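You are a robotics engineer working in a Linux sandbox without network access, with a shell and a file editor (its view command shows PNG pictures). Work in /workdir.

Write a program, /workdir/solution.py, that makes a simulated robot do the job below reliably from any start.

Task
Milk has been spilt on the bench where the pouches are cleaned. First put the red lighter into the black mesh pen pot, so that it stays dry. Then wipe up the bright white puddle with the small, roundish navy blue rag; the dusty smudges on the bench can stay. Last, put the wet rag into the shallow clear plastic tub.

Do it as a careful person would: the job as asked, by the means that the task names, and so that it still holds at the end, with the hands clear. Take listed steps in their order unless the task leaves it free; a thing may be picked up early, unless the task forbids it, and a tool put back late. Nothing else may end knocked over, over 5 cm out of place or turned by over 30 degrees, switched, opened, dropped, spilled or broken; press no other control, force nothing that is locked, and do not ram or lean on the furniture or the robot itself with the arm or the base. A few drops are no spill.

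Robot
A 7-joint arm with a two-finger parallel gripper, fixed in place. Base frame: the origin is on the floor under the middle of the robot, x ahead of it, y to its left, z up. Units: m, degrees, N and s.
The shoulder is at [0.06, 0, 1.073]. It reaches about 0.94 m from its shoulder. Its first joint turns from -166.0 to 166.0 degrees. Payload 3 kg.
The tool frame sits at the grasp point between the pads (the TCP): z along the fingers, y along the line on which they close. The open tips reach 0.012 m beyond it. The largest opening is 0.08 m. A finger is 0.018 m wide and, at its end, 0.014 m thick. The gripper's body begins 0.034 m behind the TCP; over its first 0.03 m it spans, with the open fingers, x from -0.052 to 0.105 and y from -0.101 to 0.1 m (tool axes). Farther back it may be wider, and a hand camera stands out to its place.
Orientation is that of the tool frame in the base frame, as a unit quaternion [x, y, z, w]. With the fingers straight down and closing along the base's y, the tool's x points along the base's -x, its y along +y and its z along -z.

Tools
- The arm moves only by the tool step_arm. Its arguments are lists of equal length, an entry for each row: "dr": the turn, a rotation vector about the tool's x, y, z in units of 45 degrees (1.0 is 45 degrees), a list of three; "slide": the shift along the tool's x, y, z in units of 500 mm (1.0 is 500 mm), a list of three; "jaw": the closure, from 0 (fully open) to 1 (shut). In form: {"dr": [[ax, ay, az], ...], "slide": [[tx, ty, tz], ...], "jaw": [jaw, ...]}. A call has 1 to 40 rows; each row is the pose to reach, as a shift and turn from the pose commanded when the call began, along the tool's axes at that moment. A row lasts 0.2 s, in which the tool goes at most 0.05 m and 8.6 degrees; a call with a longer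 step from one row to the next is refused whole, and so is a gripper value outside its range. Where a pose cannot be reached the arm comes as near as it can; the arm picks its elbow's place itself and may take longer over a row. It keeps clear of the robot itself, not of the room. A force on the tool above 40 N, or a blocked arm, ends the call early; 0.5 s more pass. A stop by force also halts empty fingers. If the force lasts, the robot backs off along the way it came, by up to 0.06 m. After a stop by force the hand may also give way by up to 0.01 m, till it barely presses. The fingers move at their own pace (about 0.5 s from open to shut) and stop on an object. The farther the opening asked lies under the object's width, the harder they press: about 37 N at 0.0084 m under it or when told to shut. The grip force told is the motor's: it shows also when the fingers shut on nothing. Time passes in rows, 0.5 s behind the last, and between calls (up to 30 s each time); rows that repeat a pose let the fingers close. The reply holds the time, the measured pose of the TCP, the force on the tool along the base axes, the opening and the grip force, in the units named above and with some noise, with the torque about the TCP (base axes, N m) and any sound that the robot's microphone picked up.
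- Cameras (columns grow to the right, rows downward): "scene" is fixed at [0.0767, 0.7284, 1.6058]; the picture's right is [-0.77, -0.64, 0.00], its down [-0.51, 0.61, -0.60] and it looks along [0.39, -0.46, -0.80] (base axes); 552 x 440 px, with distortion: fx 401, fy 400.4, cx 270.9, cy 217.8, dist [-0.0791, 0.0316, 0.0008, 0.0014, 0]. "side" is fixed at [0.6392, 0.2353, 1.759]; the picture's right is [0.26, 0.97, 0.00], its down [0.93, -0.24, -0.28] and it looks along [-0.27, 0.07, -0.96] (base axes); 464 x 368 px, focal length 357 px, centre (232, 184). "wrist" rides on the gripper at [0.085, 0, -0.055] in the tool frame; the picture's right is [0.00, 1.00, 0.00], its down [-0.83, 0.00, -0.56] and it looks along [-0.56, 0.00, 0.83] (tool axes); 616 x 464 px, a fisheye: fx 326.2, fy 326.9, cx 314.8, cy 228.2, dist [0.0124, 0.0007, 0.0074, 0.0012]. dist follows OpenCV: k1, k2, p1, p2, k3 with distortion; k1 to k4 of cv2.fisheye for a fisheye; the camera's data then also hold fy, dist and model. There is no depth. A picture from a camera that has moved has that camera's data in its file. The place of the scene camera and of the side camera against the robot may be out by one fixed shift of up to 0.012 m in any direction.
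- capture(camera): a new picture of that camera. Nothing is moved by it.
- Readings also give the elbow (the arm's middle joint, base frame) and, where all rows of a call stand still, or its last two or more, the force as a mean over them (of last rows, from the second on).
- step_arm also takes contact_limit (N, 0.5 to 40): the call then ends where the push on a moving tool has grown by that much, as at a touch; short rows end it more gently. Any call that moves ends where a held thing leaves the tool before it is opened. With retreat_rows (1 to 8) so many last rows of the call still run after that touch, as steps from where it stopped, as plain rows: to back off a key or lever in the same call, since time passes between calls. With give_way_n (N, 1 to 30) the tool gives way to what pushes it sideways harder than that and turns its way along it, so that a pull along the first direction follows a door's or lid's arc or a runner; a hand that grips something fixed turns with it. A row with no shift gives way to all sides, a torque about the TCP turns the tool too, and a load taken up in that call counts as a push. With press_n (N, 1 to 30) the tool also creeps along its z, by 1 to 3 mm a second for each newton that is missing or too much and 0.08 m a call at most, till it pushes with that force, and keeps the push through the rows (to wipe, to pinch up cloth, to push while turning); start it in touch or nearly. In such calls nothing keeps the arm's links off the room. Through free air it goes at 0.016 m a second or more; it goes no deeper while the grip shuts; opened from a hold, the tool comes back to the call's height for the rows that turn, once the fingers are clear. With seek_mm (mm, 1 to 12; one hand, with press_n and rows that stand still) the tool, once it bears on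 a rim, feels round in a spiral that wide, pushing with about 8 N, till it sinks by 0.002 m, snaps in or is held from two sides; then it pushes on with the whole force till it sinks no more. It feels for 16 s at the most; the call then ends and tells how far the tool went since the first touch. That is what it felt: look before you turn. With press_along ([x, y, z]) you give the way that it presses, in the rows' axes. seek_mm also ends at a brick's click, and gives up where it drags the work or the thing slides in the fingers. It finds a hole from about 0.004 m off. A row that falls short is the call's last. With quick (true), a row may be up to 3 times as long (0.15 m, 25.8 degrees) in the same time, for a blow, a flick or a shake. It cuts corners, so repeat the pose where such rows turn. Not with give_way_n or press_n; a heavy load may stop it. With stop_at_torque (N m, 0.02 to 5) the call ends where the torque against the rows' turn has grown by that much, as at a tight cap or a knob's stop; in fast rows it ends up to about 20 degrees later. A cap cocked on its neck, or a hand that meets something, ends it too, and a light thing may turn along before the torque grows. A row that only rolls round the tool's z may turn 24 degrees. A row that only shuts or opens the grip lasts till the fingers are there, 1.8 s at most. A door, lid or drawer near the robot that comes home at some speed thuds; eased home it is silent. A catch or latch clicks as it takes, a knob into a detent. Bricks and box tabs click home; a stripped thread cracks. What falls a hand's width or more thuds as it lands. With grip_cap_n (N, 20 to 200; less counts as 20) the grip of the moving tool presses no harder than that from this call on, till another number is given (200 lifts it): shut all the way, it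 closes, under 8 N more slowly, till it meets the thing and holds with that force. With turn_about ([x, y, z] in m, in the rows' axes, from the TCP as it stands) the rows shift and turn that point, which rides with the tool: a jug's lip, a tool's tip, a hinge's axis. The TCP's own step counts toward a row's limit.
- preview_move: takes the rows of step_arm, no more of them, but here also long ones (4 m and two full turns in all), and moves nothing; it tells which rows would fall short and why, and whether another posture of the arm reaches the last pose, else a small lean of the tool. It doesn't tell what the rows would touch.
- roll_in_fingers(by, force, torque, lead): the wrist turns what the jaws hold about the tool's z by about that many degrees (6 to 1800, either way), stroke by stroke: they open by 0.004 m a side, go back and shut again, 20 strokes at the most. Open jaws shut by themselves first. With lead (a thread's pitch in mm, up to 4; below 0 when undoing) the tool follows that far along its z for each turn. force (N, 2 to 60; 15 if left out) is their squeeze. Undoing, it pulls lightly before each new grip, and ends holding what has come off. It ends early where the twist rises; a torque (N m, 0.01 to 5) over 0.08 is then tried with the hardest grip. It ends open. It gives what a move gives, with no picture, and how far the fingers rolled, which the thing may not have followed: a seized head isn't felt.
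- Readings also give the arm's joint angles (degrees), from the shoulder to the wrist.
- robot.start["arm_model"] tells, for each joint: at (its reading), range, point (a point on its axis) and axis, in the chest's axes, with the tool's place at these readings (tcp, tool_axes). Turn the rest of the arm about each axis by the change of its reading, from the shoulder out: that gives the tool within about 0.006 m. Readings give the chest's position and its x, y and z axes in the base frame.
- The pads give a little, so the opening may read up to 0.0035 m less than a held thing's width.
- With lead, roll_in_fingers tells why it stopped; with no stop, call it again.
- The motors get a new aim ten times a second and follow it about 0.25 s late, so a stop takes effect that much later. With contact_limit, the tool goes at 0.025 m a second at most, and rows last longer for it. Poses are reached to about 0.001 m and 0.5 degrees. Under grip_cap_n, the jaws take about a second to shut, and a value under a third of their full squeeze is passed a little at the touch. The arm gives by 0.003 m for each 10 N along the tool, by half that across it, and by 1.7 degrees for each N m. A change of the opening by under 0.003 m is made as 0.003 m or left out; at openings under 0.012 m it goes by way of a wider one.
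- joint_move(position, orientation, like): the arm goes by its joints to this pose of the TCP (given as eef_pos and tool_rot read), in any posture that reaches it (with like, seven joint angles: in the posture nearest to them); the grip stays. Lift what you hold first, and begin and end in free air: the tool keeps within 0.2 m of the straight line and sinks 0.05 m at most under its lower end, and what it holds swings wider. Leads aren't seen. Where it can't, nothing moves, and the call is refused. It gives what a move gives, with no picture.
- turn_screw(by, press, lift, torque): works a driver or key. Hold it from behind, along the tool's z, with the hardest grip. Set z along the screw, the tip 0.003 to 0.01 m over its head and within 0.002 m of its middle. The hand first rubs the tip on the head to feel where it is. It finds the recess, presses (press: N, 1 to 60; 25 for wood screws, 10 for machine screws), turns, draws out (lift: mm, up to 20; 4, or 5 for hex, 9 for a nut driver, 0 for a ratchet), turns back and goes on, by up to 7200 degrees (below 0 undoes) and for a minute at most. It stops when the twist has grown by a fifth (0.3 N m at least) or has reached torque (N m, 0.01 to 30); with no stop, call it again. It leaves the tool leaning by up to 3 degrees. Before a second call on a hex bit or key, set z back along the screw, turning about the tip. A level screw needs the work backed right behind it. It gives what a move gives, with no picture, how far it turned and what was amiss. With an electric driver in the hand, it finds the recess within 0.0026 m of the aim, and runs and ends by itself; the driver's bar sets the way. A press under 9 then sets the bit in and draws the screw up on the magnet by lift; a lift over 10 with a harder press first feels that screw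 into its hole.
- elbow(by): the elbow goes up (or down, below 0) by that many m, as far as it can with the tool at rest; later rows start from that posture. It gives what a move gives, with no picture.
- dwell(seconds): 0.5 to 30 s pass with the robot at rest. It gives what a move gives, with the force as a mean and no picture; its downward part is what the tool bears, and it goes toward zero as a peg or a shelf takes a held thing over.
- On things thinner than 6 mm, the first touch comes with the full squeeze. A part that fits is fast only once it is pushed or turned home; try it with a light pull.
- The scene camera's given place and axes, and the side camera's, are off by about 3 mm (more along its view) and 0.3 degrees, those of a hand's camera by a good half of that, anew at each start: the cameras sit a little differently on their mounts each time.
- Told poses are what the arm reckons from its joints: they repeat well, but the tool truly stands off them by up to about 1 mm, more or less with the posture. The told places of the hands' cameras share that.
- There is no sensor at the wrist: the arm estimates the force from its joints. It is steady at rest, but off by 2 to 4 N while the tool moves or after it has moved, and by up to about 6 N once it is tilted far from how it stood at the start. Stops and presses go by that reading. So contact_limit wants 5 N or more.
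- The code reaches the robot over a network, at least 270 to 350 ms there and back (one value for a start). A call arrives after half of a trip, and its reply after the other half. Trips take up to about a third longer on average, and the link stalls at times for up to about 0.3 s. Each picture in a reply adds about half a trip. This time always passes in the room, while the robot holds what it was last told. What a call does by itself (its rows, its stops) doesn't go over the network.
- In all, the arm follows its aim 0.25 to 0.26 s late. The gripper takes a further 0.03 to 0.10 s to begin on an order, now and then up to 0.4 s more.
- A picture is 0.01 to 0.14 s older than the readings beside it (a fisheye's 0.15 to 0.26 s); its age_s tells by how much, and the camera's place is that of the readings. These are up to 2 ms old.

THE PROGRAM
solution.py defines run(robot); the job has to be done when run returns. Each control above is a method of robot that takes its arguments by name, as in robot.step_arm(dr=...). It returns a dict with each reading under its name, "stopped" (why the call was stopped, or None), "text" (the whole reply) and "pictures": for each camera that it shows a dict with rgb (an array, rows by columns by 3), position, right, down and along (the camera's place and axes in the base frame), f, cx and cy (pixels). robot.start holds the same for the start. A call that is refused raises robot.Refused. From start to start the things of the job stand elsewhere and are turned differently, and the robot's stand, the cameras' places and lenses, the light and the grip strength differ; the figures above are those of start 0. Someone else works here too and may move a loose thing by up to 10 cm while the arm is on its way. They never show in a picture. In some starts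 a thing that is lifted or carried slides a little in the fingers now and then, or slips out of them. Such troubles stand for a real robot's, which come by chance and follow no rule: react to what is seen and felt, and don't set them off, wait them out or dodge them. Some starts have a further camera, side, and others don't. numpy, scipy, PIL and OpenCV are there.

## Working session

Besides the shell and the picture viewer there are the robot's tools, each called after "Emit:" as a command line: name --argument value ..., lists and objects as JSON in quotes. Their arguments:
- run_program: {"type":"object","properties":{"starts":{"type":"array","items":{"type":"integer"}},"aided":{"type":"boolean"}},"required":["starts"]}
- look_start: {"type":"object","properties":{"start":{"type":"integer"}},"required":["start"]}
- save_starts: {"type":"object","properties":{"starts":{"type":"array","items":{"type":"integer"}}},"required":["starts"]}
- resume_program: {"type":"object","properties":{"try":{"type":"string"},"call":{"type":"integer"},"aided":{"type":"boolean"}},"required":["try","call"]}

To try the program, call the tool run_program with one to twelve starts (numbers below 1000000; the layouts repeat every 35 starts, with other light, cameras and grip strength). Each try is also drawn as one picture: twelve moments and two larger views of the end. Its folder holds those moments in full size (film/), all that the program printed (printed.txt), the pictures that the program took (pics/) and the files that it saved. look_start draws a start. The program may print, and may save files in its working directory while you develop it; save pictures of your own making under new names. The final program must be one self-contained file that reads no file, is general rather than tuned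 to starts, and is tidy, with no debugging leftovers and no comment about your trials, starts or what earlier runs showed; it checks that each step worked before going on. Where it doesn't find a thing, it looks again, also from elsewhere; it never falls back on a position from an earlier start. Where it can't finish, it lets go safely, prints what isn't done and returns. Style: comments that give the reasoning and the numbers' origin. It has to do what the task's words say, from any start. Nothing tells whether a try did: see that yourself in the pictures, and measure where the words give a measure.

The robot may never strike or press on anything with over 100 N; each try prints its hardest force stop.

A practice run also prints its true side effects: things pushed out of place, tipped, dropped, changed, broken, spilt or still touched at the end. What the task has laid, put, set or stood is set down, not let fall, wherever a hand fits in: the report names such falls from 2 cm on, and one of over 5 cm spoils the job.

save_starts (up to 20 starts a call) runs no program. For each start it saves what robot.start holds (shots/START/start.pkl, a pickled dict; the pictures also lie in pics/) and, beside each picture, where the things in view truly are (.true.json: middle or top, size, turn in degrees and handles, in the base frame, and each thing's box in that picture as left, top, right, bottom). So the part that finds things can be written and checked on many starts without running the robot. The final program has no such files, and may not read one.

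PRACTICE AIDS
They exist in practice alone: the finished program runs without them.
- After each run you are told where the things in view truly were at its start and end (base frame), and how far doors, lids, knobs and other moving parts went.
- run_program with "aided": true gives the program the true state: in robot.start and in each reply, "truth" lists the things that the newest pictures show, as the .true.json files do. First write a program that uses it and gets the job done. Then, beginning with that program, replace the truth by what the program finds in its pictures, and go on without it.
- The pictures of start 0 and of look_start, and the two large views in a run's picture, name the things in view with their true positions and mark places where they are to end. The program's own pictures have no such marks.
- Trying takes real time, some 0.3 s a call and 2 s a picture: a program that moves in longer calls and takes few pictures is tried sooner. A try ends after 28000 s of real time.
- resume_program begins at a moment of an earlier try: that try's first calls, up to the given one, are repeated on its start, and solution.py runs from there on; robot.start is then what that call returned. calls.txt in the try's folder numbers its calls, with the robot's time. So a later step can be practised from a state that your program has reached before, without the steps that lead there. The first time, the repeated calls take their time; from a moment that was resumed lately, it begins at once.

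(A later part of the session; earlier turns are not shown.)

```bash
cd /workdir && wc -l src/*.py && cat build.py && cat src/1_head.py src/2_see.py
```

```text
  106 src/1_head.py
  438 src/2_see.py
  243 src/3_plan.py
  211 src/4_grips.py
  472 src/5_job.py
 1470 total
import glob,sys,re
s='\n\n'.join(open(f).read().rstrip('\n')+'\n' for f in sorted(glob.glob('/workdir/src/[1-9]_*.py')))
if 'final' in sys.argv: s=''.join(l for l in s.splitlines(True) if not l.strip().startswith('LOG('))
else: s+=open('/workdir/dev/tail.py').read()
if 'faults' in sys.argv: s+=open('/workdir/dev/faults.py').read()
compile(s,'s','exec'); open('/workdir/solution.py','w').write(s); print(len(s.splitlines()),'lines')
"""Lighter into the pen pot, milk wiped up with the rag, rag into the tub.

The hand camera first surveys the bench. That gives the five things of the job and a
height map of everything else, against which every pose of the hand is checked. Each
thing is looked at again just before it is used, since it may have been moved, and each
step is checked in a new picture before the next one begins.

Units are m, degrees and N. A pose is (x, y, z, yaw, pitch, roll): with no pitch or roll
the fingers point down and the hand camera faces along yaw; a positive pitch raises the
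camera's side of the hand, and roll leans the hand along the line of the jaws.
"""
from collections import namedtuple
from contextlib import suppress

import cv2
import numpy as np
from scipy import ndimage
from scipy.optimize import least_squares
from scipy.spatial.transform import Rotation

# Sizes of the bench and of the things.
BENCH = 0.760
LIGHTER_HALF, LIGHTER_THICKNESS = np.array([0.0405, 0.0115]), 0.012
LIGHTER_BODY = 0.066                    # the red part; the rest is the head with the gas key
POT_RADIUS, POT_HEIGHT = 0.040, 0.098
TUB_HALF, TUB_HEIGHT = np.array([0.065, 0.0375]), 0.045
RAG_RADIUS = 0.075

# The robot, from its description and its arm model.
SHOULDER = np.array([0.06, 0.0, 1.073])
UPPER_ARM, FOREARM = 0.3266, 0.3928     # shoulder to elbow, elbow to wrist
FOREARM_KINK = 12.1                     # joint 5's axis misses the elbow by this angle
WRIST_BACK, WRIST_ASIDE = 0.207, 0.088  # the wrist's centre from the TCP, along and across z
REACH = 0.88                            # with the hand leaning by no more than 30 degrees
EASY_REACH = 0.75                       # with the hand nearly upright
OPENING, TIP, FINGER_HALF = 0.08, 0.012, 0.009
CAMERA_PLACE, CAMERA_AXIS = np.array([0.085, 0.0, -0.055]), np.array([-0.56, 0.0, 0.83])
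UP = np.array([0.0, 0.0, 1.0, 0.0, 0.0, 0.0])

Thing = namedtuple("Thing", "xy yaw")
Patch = namedtuple("Patch", "xy points")


class Setback(Exception):
    """A step did not work; the message says what was seen or felt."""


def heading(angle):
    """Unit vector(s) in the bench's plane."""
    return np.stack([np.cos(np.radians(angle)), np.sin(np.radians(angle))], -1)


def angle_of(v):
    return np.degrees(np.arctan2(v[..., 1], v[..., 0]))


def bearing(p):
    return angle_of(p[..., :2] - SHOULDER[:2])


def wrap(angle, period=360):
    return (angle + period / 2) % period - period / 2


def within_reach(xy):
    """The ring between the robot's own stand and its full stretch."""
    return (0.35 < length(xy - SHOULDER[:2])) & (length(xy - SHOULDER[:2]) < REACH)


def length(v):
    return np.linalg.norm(v, axis=-1)


def unit(v):
    return v / np.maximum(length(v), 1e-9)[..., None]


def at_height(xy, z):
    xy = np.asarray(xy, float)
    return np.concatenate([xy, np.full(xy.shape[:-1] + (1,), z)], -1)


def in_frame(xy, thing):
    """Points as (along, across) a thing."""
    return (xy - thing.xy) @ np.stack([heading(thing.yaw), heading(thing.yaw + 90)], 1)


def box_distance(uv, half, corner=0.0):
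    """Signed distance from a rectangle with rounded corners."""
    q = np.abs(uv) - half + corner
    return length(np.maximum(q, 0)) + np.minimum(q.max(-1), 0) - corner


def combinations(*values):
    """One row for each combination of the values."""
    return np.stack(np.meshgrid(*values, indexing="ij"), -1).reshape(-1, len(values)).astype(float)


def disc(radius):
    return cv2.getStructuringElement(cv2.MORPH_ELLIPSE, (2 * int(radius) + 1,) * 2)


def morph(mask, operation, radius):
    return cv2.morphologyEx(mask.astype(np.uint8), operation, disc(radius)) > 0


# ---------------------------------------------------------------------------- pictures

class Grid:
    """A level square of cells; axis 0 runs along x, axis 1 along y."""

    def __init__(self, centre, half, cell):
        ticks = np.arange(-round(half / cell), round(half / cell) + 1) * cell
        self.cell = cell
        self.xy = np.stack(np.meshgrid(centre[0] + ticks, centre[1] + ticks, indexing="ij"), -1)

    def index(self, xy):
        return (xy - self.xy[0, 0]) / self.cell

    def read(self, values, xy):
        where = np.moveaxis(self.index(np.atleast_2d(xy)), -1, 0)
        return ndimage.map_coordinates(values, where, order=1, mode="nearest")

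    def blobs(self, mask, least_area):
        """The connected parts of a mask, the largest first."""
        labels, _ = ndimage.label(mask)
        areas = np.bincount(labels.ravel())[1:] * self.cell ** 2
        return [labels == k + 1 for k in np.argsort(-areas) if areas[k] >= least_area]

    def patch(self, mask):
        return Patch(self.xy[mask].mean(0), self.xy[mask])

    def depth(self, mask):
        """How far each cell lies inside a mask."""
        return ndimage.distance_transform_edt(np.pad(mask, 1))[1:-1, 1:-1] * self.cell

    def mask(self, points):
        """The cells that hold any of the points."""
        cells = np.zeros(self.xy.shape[:2], bool)
        cells[tuple(np.clip(np.rint(self.index(points)).astype(int), 0, len(cells) - 1).T)] = True
        return cells

    def gap(self, points):
        """How far each cell lies from the nearest of the points."""
        return self.depth(~self.mask(points))


class View:
    """A picture with its camera, sorted into colours.

    Colours are log ratios taken against the bench's own blue-grey, which cancels the
    exposure and the colour cast. Against it, neutral things (tub, pot, milk) have a
    blue-to-red ratio of about -0.16, the bench 0 +- 0.04 and the brown floor -0.55.
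    """

    def __init__(self, picture, tint=None, hand=(), mount=(0.0,) * 6):
        self.picture, self.hand = picture, hand
        told = np.array([picture["right"], picture["down"], picture["along"]], float)
        self.eye = picture["position"] + mount[:3] @ told
        self.axes = Rotation.from_rotvec(mount[3:] @ told).apply(told)
        # The 8 keeps the grain in dark pixels from passing for colour.
        logs = np.log(cv2.GaussianBlur(np.asarray(picture["rgb"], np.float32), (0, 0), 0.8) + 8)
        self.whole, self.free = self.outside([]), self.outside(hand)
        self.tint = self._bench_tint(logs[self.free]) if tint is None else tint
        logs -= self.tint
        r, g, b = np.moveaxis(logs, -1, 0)
        blue, plain = b - r, np.abs(g - (r + b) / 2) < 0.12
        self.bench = plain & (np.abs(blue) < 0.09)
        light = logs.mean(-1)
        self.light = light - np.median(light[self.bench & self.free] if self.bench.any() else light)
        self.red = (r - g > 0.6) & (g - b < 0.3)
        self.ruddy = (r - g > 0.25) & (g - b < 0.1)
        self.navy = (b - g > 0.27) & (g - r < b - g + 0.1) & (g - r > -0.05)
        self.vivid = (np.ptp(logs, axis=-1) > 0.9) & ~self.navy
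        self.white = plain & (self.light > 0.5) & (blue < -0.07) & (blue > -0.33)
        self.grey = np.interp(blue, [-0.42, -0.3, -0.13, -0.05], [0, 1, 1, 0]) * plain
        self.uncovered = self.free & ~morph(self.vivid | self.navy | self.red, cv2.MORPH_DILATE, 2)
        self.floor = (blue < -0.35) & self.uncovered
        self.flat = self.free & ~morph(self.vivid | self.floor, cv2.MORPH_OPEN, 1)
        self.pale = np.where(self.floor, np.nan, self.light - 1.5 * blue)

    def outside(self, parts):
        """The pixels that the parts (boxes given by their points) leave free, with a margin."""
        covered = np.zeros(np.shape(self.picture["rgb"])[:2], np.uint8)
        for part in parts:
            uv = self.project(part)
            uv = uv[np.isfinite(uv[:, 0])]
            if len(uv) > 2:
                cv2.fillConvexPoly(covered, cv2.convexHull(uv.astype(np.int32)), 1)
        return ~morph(covered, cv2.MORPH_DILATE, 9)

    @staticmethod
    def _bench_tint(logs):
        """The commonest greyish colour that is not brown."""
        blue = logs[:, 2] - logs[:, 0]
        greyish = (np.abs(logs[:, 1] - logs.mean(1)) < 0.1) & (np.abs(logs[:, 1] - np.log(90)) < 0.6)
        counts, edges = np.histogram(blue[greyish], 60, (0.0, 0.6))
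        mode = edges[np.argmax(ndimage.gaussian_filter1d(counts.astype(float), 3))] + 0.005
        chosen = logs[greyish & (np.abs(blue - mode) < 0.06)]
        if not len(chosen):
            return np.zeros(3, np.float32)
        return (chosen - chosen.mean(1, keepdims=True)).mean(0)

    def project(self, points):
        """Pixels of points in the base frame, by OpenCV's lens models; NaN out of sight."""
        c = self.picture
        x, y, z = np.moveaxis((points - self.eye) @ self.axes.T, -1, 0)
        k = c.get("dist", np.zeros(5))
        off_axis = np.arctan2(np.hypot(x, y), z)
        if c.get("model") == "fisheye":
            t = off_axis ** 2
            scale = off_axis * (1 + t * (k[0] + t * (k[1] + t * (k[2] + t * k[3]))))
            scale = np.where(off_axis < 1.4, scale / (np.hypot(x, y) + 1e-12), np.nan)
            u, v = x * scale, y * scale
        else:
            z = np.where(off_axis < 0.9, z, np.nan)
            x, y = x / z, y / z
            t = x * x + y * y
            scale = 1 + t * (k[0] + t * (k[1] + t * k[4]))
            u = x * scale + 2 * k[2] * x * y + k[3] * (t + 2 * x * x)
            v = y * scale + 2 * k[3] * x * y + k[2] * (t + 2 * y * y)
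        return np.stack([c["cx"] + c["f"] * u, c["cy"] + c.get("fy", c["f"]) * v], -1)

    def sample(self, name, points, where="free"):
        """One of the colour layers at points in the base frame; NaN where it is not seen."""
        uv = np.nan_to_num(self.project(points), nan=-9).astype(np.float32)
        layer = np.where(getattr(self, where), getattr(self, name), np.nan).astype(np.float32)
        values = cv2.remap(layer, uv[..., 0], uv[..., 1], cv2.INTER_LINEAR, borderValue=np.nan)
        return values.reshape(points.shape[:-1])

    def lay(self, name, grid, z, where="free"):
        """A colour layer as it falls on a level grid."""
        return self.sample(name, at_height(grid.xy, z), where)

    def sway(self, xy):
        """How the place of a mark on the bench changes with each of the mount's six errors."""
        ray = at_height(xy, BENCH) - self.eye
        moves = np.vstack([self.axes, np.cross(self.axes, ray)])
        return (moves - moves[:, 2:] * ray / ray[2])[:, :2].T


def find_mount(views, centre):
    """The shift and turn (rad), along its own axes, by which the hand camera sits off its told place.

    Left as it is, that can put a thing out by 0.01 m. It is found by asking that the
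    scuffs on the bench fall on the same places from every view.
    """
    grid, patch, play = Grid(centre, 0.4, 0.001), 18, 25    # in cells
    plans = [view.lay("light", grid, BENCH, "flat") for view in views]
    plans = [cv2.GaussianBlur(plan, (5, 5), 1.2) - cv2.GaussianBlur(plan, (19, 19), 6) for plan in plans]
    # The errors' usual sizes, from the camera's description, hold what the views leave open.
    usual = np.array([0.002, 0.002, 0.004, *np.radians([0.2] * 3)])
    sways, shifts = [np.diag(grid.cell / usual)], [np.zeros(6)]
    for x, y in combinations(*[range(50, len(grid.xy) - 50, 30)] * 2).astype(int):
        around = [plan[x - patch - play:x + patch + play, y - patch - play:y + patch + play] for plan in plans]
        seeing = [k for k, part in enumerate(around) if np.isfinite(part).all()]
        for a, b in ((a, b) for a in seeing for b in seeing if a < b):
            likeness = cv2.matchTemplate(around[b], around[a][play:-play, play:-play], cv2.TM_CCOEFF_NORMED)
            if likeness.max() > 0.6:
                sways.append(views[a].sway(grid.xy[x, y]) - views[b].sway(grid.xy[x, y]))
                shifts.append(grid.cell * (np.argwhere(likeness == likeness.max())[0] - play))
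    sways, shifts = np.vstack(sways), np.hstack(shifts)
    fit = least_squares(lambda mount: sways @ mount - shifts, np.zeros(6), x_scale=usual,
                        loss="soft_l1", f_scale=grid.cell / 2)
    LOG("mount", len(shifts) // 2, fit.x[:3] * 1000, np.degrees(fit.x[3:]), np.median(np.abs(shifts)), np.median(np.abs(fit.fun)))
    return fit.x


def mean_seen(layers):
    layers = np.array(layers)
    count = np.isfinite(layers).sum(0)
    return np.where(count > 0, np.nansum(layers, 0) / np.maximum(count, 1), np.nan).astype(np.float32)


def mosaic(views, name, grid, z, where="free"):
    """The mean of a layer over the views. Only what truly lies at height z stays sharp."""
    return mean_seen([view.lay(name, grid, z, where) for view in views])


def outline_field(view, grid, height):
    """Arrows of length up to 1 into whatever is paler than the bench, along its outline.

    The outline of a thing with upright walls is its rim on the far side and its foot on
    the near side. Each is laid on its own level, so that they join into the ground plan.
    """
    to_eye = np.moveaxis(view.eye[:2] - grid.xy, -1, 0)
    sides = []
    for z, facing in ((BENCH + height, 1), (BENCH + 0.003, -1)):
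        pale = cv2.GaussianBlur(view.lay("pale", grid, z, "uncovered"), (5, 5), 0.001 / grid.cell)
        # The tub is about 0.45 paler than the bench; a quarter of that within 2 mm is an edge.
        rise = np.array(np.gradient(pale)) * max(0.002 / grid.cell, 1) / 0.11
        size = np.hypot(*rise) + 1e-9
        sides.append(rise / size * np.tanh(size) * (facing * (rise * to_eye).sum(0) > 0))
    return np.where(np.isnan(sides).all(0), np.nan, np.nansum(sides, 0))


def mean_under(layer, stencil, factor=1.0):
    """The mean of layer * factor under a stencil at every place; it fades where under half is seen."""
    total, seen = (cv2.filter2D(a.astype(np.float32), -1, (b / stencil.sum()).astype(np.float32),
                                borderType=cv2.BORDER_CONSTANT)
                   for a, b in ((np.nan_to_num(layer), stencil * factor), (np.isfinite(layer), stencil)))
    return total / np.maximum(seen, 0.5)


def band(distance, low, high, cell):
    """A stencil with soft edges for low < distance < high."""
    return np.clip(np.minimum(distance - low, high - distance) / cell + 0.5, 0, 1)


def peak(grid, score):
    """The best place within the arm's reach, and its score."""
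    score = score * within_reach(grid.xy)
    best = np.unravel_index(np.argmax(score), score.shape)
    return grid.xy[best], float(score[best])


# ---------------------------------------------------------------------------- the things

def match_pot(views, grid):
    """A grey disc on the bench with a thin grey ring straight above it, at the rim's height."""
    edge = length(Grid((0, 0), 0.055, grid.cell).xy) - POT_RADIUS
    low, high = (mosaic(views, "grey", grid, z, "uncovered")
                 for z in (BENCH + 0.003, BENCH + POT_HEIGHT - 0.003))
    low -= mosaic(views, "white", grid, BENCH + 0.003, "uncovered")

    def ring(layer, inner, outer):
        return mean_under(layer, band(edge, inner, outer, grid.cell))

    base = ring(low, -0.01, 0.001) - ring(low, 0.001, 0.009)
    rim = ring(high, -0.003, 0.0005) - (ring(high, 0.002, 0.006) + ring(high, -0.009, -0.005)) / 2
    xy, score = peak(grid, np.sqrt(np.maximum(base, 0) * np.maximum(rim, 0)))
    return Thing(xy, 0.0), score


def match_tub(views, grid, yaws):
    """A pale outline of the tub's shape that is grey, but not white, inside.

    The clearest of its four sides is left out, since any straight edge can supply one.
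    """
    field = mean_seen([outline_field(view, grid, TUB_HEIGHT) for view in views])
    grey = (mosaic(views, "grey", grid, BENCH + 0.003, "uncovered")
            - 0.5 * mosaic(views, "white", grid, BENCH + 0.003, "uncovered"))
    # The rag may well hide its floor, but a pouch cannot stand in its place.
    grey[mosaic(views, "navy", grid, BENCH + 0.003) > 0.9] = 0.6
    grey[mosaic(views, "vivid", grid, BENCH + 0.003) > 0.9] = -0.5
    best = None, 0.0
    for yaw in yaws:
        edge = box_distance(in_frame(Grid((0, 0), 0.085, grid.cell).xy, Thing(0.0, yaw)), TUB_HALF, 0.012)
        line = np.exp(-(edge / max(grid.cell, 0.0015)) ** 2)
        inward = -np.array(np.gradient(edge, grid.cell))
        sides = [mean_under(np.tensordot(way, field, 1), line * (np.tensordot(way, inward, 1) > 0.7))
                 for way in heading(yaw + np.arange(0, 360, 90))]
        xy, score = peak(grid, np.sort(sides, 0)[:3].mean(0) * np.clip(1.5 * mean_under(grey, edge < 0), 0, 1))
        if score > best[1]:
            best = Thing(xy, float(yaw)), score
    return best


def find_pot(views, near, within):
    rough, _ = match_pot(views, Grid(near, within + 0.05, 0.002))
    pot, score = match_pot(views, Grid(rough.xy, 0.065, 0.0005))
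    LOG("pot", pot, score)
    return pot if score > 0.3 else None


def rim_is_at(view, pot):
    """Whether a close, slanting view shows a dark ring just where the pot's rim should be."""
    grid = Grid(pot.xy, 0.075, 0.001)
    edge = length(Grid((0, 0), 0.055, grid.cell).xy) - POT_RADIUS
    light = view.lay("light", grid, BENCH + POT_HEIGHT - 0.003, "uncovered")
    # How much darker than both of its sides each narrow stripe is.
    stripes = np.minimum(cv2.morphologyEx(np.nan_to_num(light), cv2.MORPH_CLOSE, disc(6)) - light, 0.5) / 0.5
    score = (mean_under(stripes, band(edge, -0.002, 0.001, grid.cell))
             - mean_under(stripes, band(edge, 0.004, 0.008, grid.cell)))
    xy, score = peak(grid, score * (length(grid.xy - pot.xy) < 0.025))
    LOG("rim", xy - pot.xy, score)
    return score > 0.3 and length(xy - pot.xy) < 0.012


def find_tub(views, near, within):
    rough, _ = match_tub(views, Grid(near, within + 0.08, 0.003), range(0, 180, 6))
    if rough is None:
        return None
    tub, score = match_tub(views, Grid(rough.xy, 0.1, 0.001), rough.yaw + np.arange(-5, 6))
    LOG("tub", tub, score)
    return tub if score > 0.2 else None


def tub_is_at(view, tub):
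    seen, score = match_tub([view], Grid(tub.xy, 0.1, 0.001), tub.yaw + np.array([-2, 0, 2]))
    LOG("tub at", seen and seen.xy - tub.xy, score)
    return score > 0.2 and length(seen.xy - tub.xy) < 0.01


def likeness_to_head(view, end):
    """How much one end of the lighter's body looks like its head.

    A black key and a metal hood lie side by side beyond that end, and the pale label stops
    short of it.
    """
    def light(along, across):
        xy = end.xy + combinations(along, across) @ heading(np.array([end.yaw, end.yaw + 90]))
        return np.nan_to_num(view.sample("light", at_height(xy, BENCH + LIGHTER_THICKNESS))).mean()

    dark, bright = sorted(light([0.037, 0.04, 0.043], [side * 0.004, side * 0.007]) for side in (-1, 1))
    return min(-dark, 0.4) + min(bright - dark, 1) / 2 - 2 * light([0.021, 0.023, 0.025], [-0.003, 0, 0.003])


def lighters_in(view, grid):
    """Red bars of the lighter's size, each with its yaw from the head to the foot."""
    z = BENCH + LIGHTER_THICKNESS / 2
    red = view.lay("red", grid, z)
    hidden = morph(np.isnan(red), cv2.MORPH_DILATE, 2)
    for blob in grid.blobs(morph(red > 0.5, cv2.MORPH_CLOSE, 0.003 / grid.cell), 3e-4):
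        centre, sides, yaw = cv2.minAreaRect(grid.xy[blob].astype(np.float32) * 1000)
        centre, sides = np.array(centre) / 1000, np.array(sides) / 1000
        # Seen aslant, the top and the flanks stick out past the outline at mid height.
        ways = heading(np.array([yaw, yaw + 90]))
        ends = (ways @ (centre - view.eye[:2]))[:, None] + sides[:, None] * [-0.5, 0.5]
        ends += np.abs(ends) * [0.5, -0.5] * LIGHTER_THICKNESS / (view.eye[2] - z)
        centre, sides = view.eye[:2] + ends.mean(1) @ ways, ends[:, 1] - ends[:, 0]
        if hidden[blob].any() or abs(sides.max() - LIGHTER_BODY) > 0.01 or not 0.008 < sides.min() < 0.032:
            continue
        yaw += 90 * (sides[1] > sides[0])
        yaw = min(yaw, yaw + 180, key=lambda way: likeness_to_head(view, Thing(centre, way)))
        LOG("bar", centre, sides, likeness_to_head(view, Thing(centre, yaw + 180)) - likeness_to_head(view, Thing(centre, yaw)), quiet=True)
        yield Thing(centre - heading(yaw) * (LIGHTER_HALF[0] - LIGHTER_BODY / 2), wrap(yaw))


def find_lighter(views, near, within):
    """The bar that most views agree on; a red stripe higher up shifts from view to view."""
    grid = Grid(near, within + 0.05, 0.0007 if within < 0.2 else 0.0015)
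    seen = [(bar, view) for view in views for bar in lighters_in(view, grid)]

    def merit(item):
        bar, view = item
        return sum(length(bar.xy - other.xy) < 0.01 for other, _ in seen) - length(bar.xy - view.eye[:2])

    return max(seen, key=merit)[0] if seen else None


def lighter_is_at(view, lighter):
    """Whether red runs along both sides of the place where the lighter should be."""
    grid = Grid(lighter.xy, 0.05, 0.001)
    red = in_frame(grid.xy[view.lay("red", grid, BENCH + LIGHTER_THICKNESS) > 0.5], lighter)
    red = red[box_distance(red, LIGHTER_HALF) < 0.006]
    if len(red) * grid.cell ** 2 < 3e-4:
        return False
    low, high = np.percentile(red, [1, 99], axis=0)
    LOG("lighter at", low, high)
    return high[0] - low[0] > LIGHTER_BODY - 0.01 and high[0] > 0.033 and abs(low[1] + high[1]) < 0.011


def find_hold(view, pose, hold):
    """How the lighter now lies in the fingers: the hold, near a given one, that best fits the red."""
    face = Grid((0, 0), 0.04, 0.0005).xy.reshape(-1, 2)[::6]
    edge = box_distance(face, [LIGHTER_BODY / 2, LIGHTER_HALF[1]])
    face, sign = face[np.abs(edge) < 0.003], -np.sign(edge[np.abs(edge) < 0.003].round(6))
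    face = at_height(face + [LIGHTER_HALF[0] - LIGHTER_BODY / 2, 0], BENCH + LIGHTER_THICKNESS / 2)
    steps = combinations(*(np.linspace(-r, r, 5) for r in (0.012, 0.003, 0.008)), [0], range(-60, 61, 15), [0])
    for scale in 0.6 ** np.arange(6):
        holds = hold + scale * steps
        red = view.sample("red", placed(in_tool(face, holds), pose), "whole")
        score = np.nan_to_num(red) @ sign / (sign > 0).sum()
        hold = holds[np.argmax(score)]
    LOG("hold", hold, score.max())
    return hold if score.max() > 0.55 else None


def find_rag(views, near, within, z=BENCH + 0.003):
    """The largest navy patch within the arm's reach."""
    grid = Grid(near, within + RAG_RADIUS, 0.003)
    layers = [np.where(view.lay("vivid", grid, z) > 0.5, np.nan, view.lay("navy", grid, z))
              for view in views]
    navy = morph(mean_seen(layers) > 0.55, cv2.MORPH_OPEN, 2)
    for blob in grid.blobs(navy, 12e-4):
        if within_reach(grid.patch(blob).xy):
            return grid.patch(blob)
    return None


def find_puddle(views, near, within, tub):
    """The widest solid white patch that has bare bench round it.

    Dust is speckled and lets the bench's blue through, chalk is narrow, and the glare
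    in the tub and the white cloths further back are not ringed by bench.
    """
    grid = Grid(near, within, 0.002)
    white, bench = mosaic(views, "white", grid, BENCH, "uncovered"), mosaic(views, "bench", grid, BENCH, "uncovered")
    best, widest = None, 0.018
    for blob in grid.blobs(white > 0.6, 6e-4):
        points = grid.xy[blob]
        ring = morph(blob, cv2.MORPH_DILATE, 8) & ~morph(blob, cv2.MORPH_DILATE, 3)
        width = grid.depth(blob).max() * np.nan_to_num(bench[ring]).mean()
        LOG("white", points.mean(0), len(points) * 4e-2, width, quiet=True)
        if (width > widest and np.ptp(points, axis=0).max() < 0.16
                and within_reach(points).all()
                and box_distance(in_frame(points.mean(0), tub), TUB_HALF) > 0):
            best, widest = grid.patch(blob), width
    return best


def find_bench(views, grid, inside):
    """The cells of the bench top: those round a point of it where no view sees the floor."""
    layers = np.array([view.lay("floor", grid, BENCH) for view in views])
    floor = morph((layers > 0.5).any(0) | np.isnan(layers).all(0), cv2.MORPH_OPEN, 0.015 / grid.cell)
    labels, _ = ndimage.label(~floor)
    return labels == labels[grid.mask(inside)].max()


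def silhouette(view, lighter):
    """The pixels that may show something tall, and not the bench or the floor."""
    metre = view.picture["f"] / (view.eye[2] - BENCH)
    ends = lighter.xy + LIGHTER_HALF[0] * heading(lighter.yaw + np.array([-15, 15, 165, 195]))
    # Besides its bright cloth a pouch has dull red piping, black ends and dark windows.
    # Of the shadows on the bench, only the last 0.01 m under a pouch is as dark as these.
    cloth = (view.vivid | view.ruddy) & view.outside([at_height(ends, BENCH)])
    dark = morph((view.light < -0.55) & ~view.navy & ~view.floor, cv2.MORPH_OPEN, 1)
    labels, _ = ndimage.label(morph(cloth | dark, cv2.MORPH_CLOSE, 0.005 * metre))
    pouches = (np.bincount(labels.ravel(), cloth.ravel()) > (0.02 * metre) ** 2)[labels]
    # Stripes and zips are grey like the bench, but lie between cloth.
    pouches = ndimage.binary_fill_holes(morph(pouches, cv2.MORPH_CLOSE, 0.03 * metre))
    # Strong colour bleeds by a pixel or two.
    return morph(pouches, cv2.MORPH_ERODE, 1) | view.vivid | dark | (view.light > 0.65)


def carve_heights(views, grid, ground, lighter):
    """How high the other things stand over each cell of the ground.

    A point is empty if some view sees bench or floor through it. What is left is a hull
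    round the pouches and bottles that errs on the large side. 0.2 m is above them all.
    """
    for view in views:
        view.solid = silhouette(view, lighter)
    levels, layers = np.arange(0.01, 0.2, 0.01), [ground]
    for level in levels:
        solid = np.array([view.lay("solid", grid, BENCH + level) for view in views])
        # A point that hardly any view shows counts as taken only if the one under it is.
        layers.append(ground & ~(solid < 0.5).any(0) & (((solid >= 0.5).sum(0) > 1) | layers[-1]))
    taken = np.array([morph(layer, cv2.MORPH_OPEN, 0.013 / grid.cell) for layer in layers[1:]])
    # Where the shadows of two things cross, a ghost floats in the air; real things stand.
    parts, _ = ndimage.label(taken)
    taken &= np.isin(parts, parts[:3])
    return (taken * (levels[:, None, None] + 0.005)).max(0)
```

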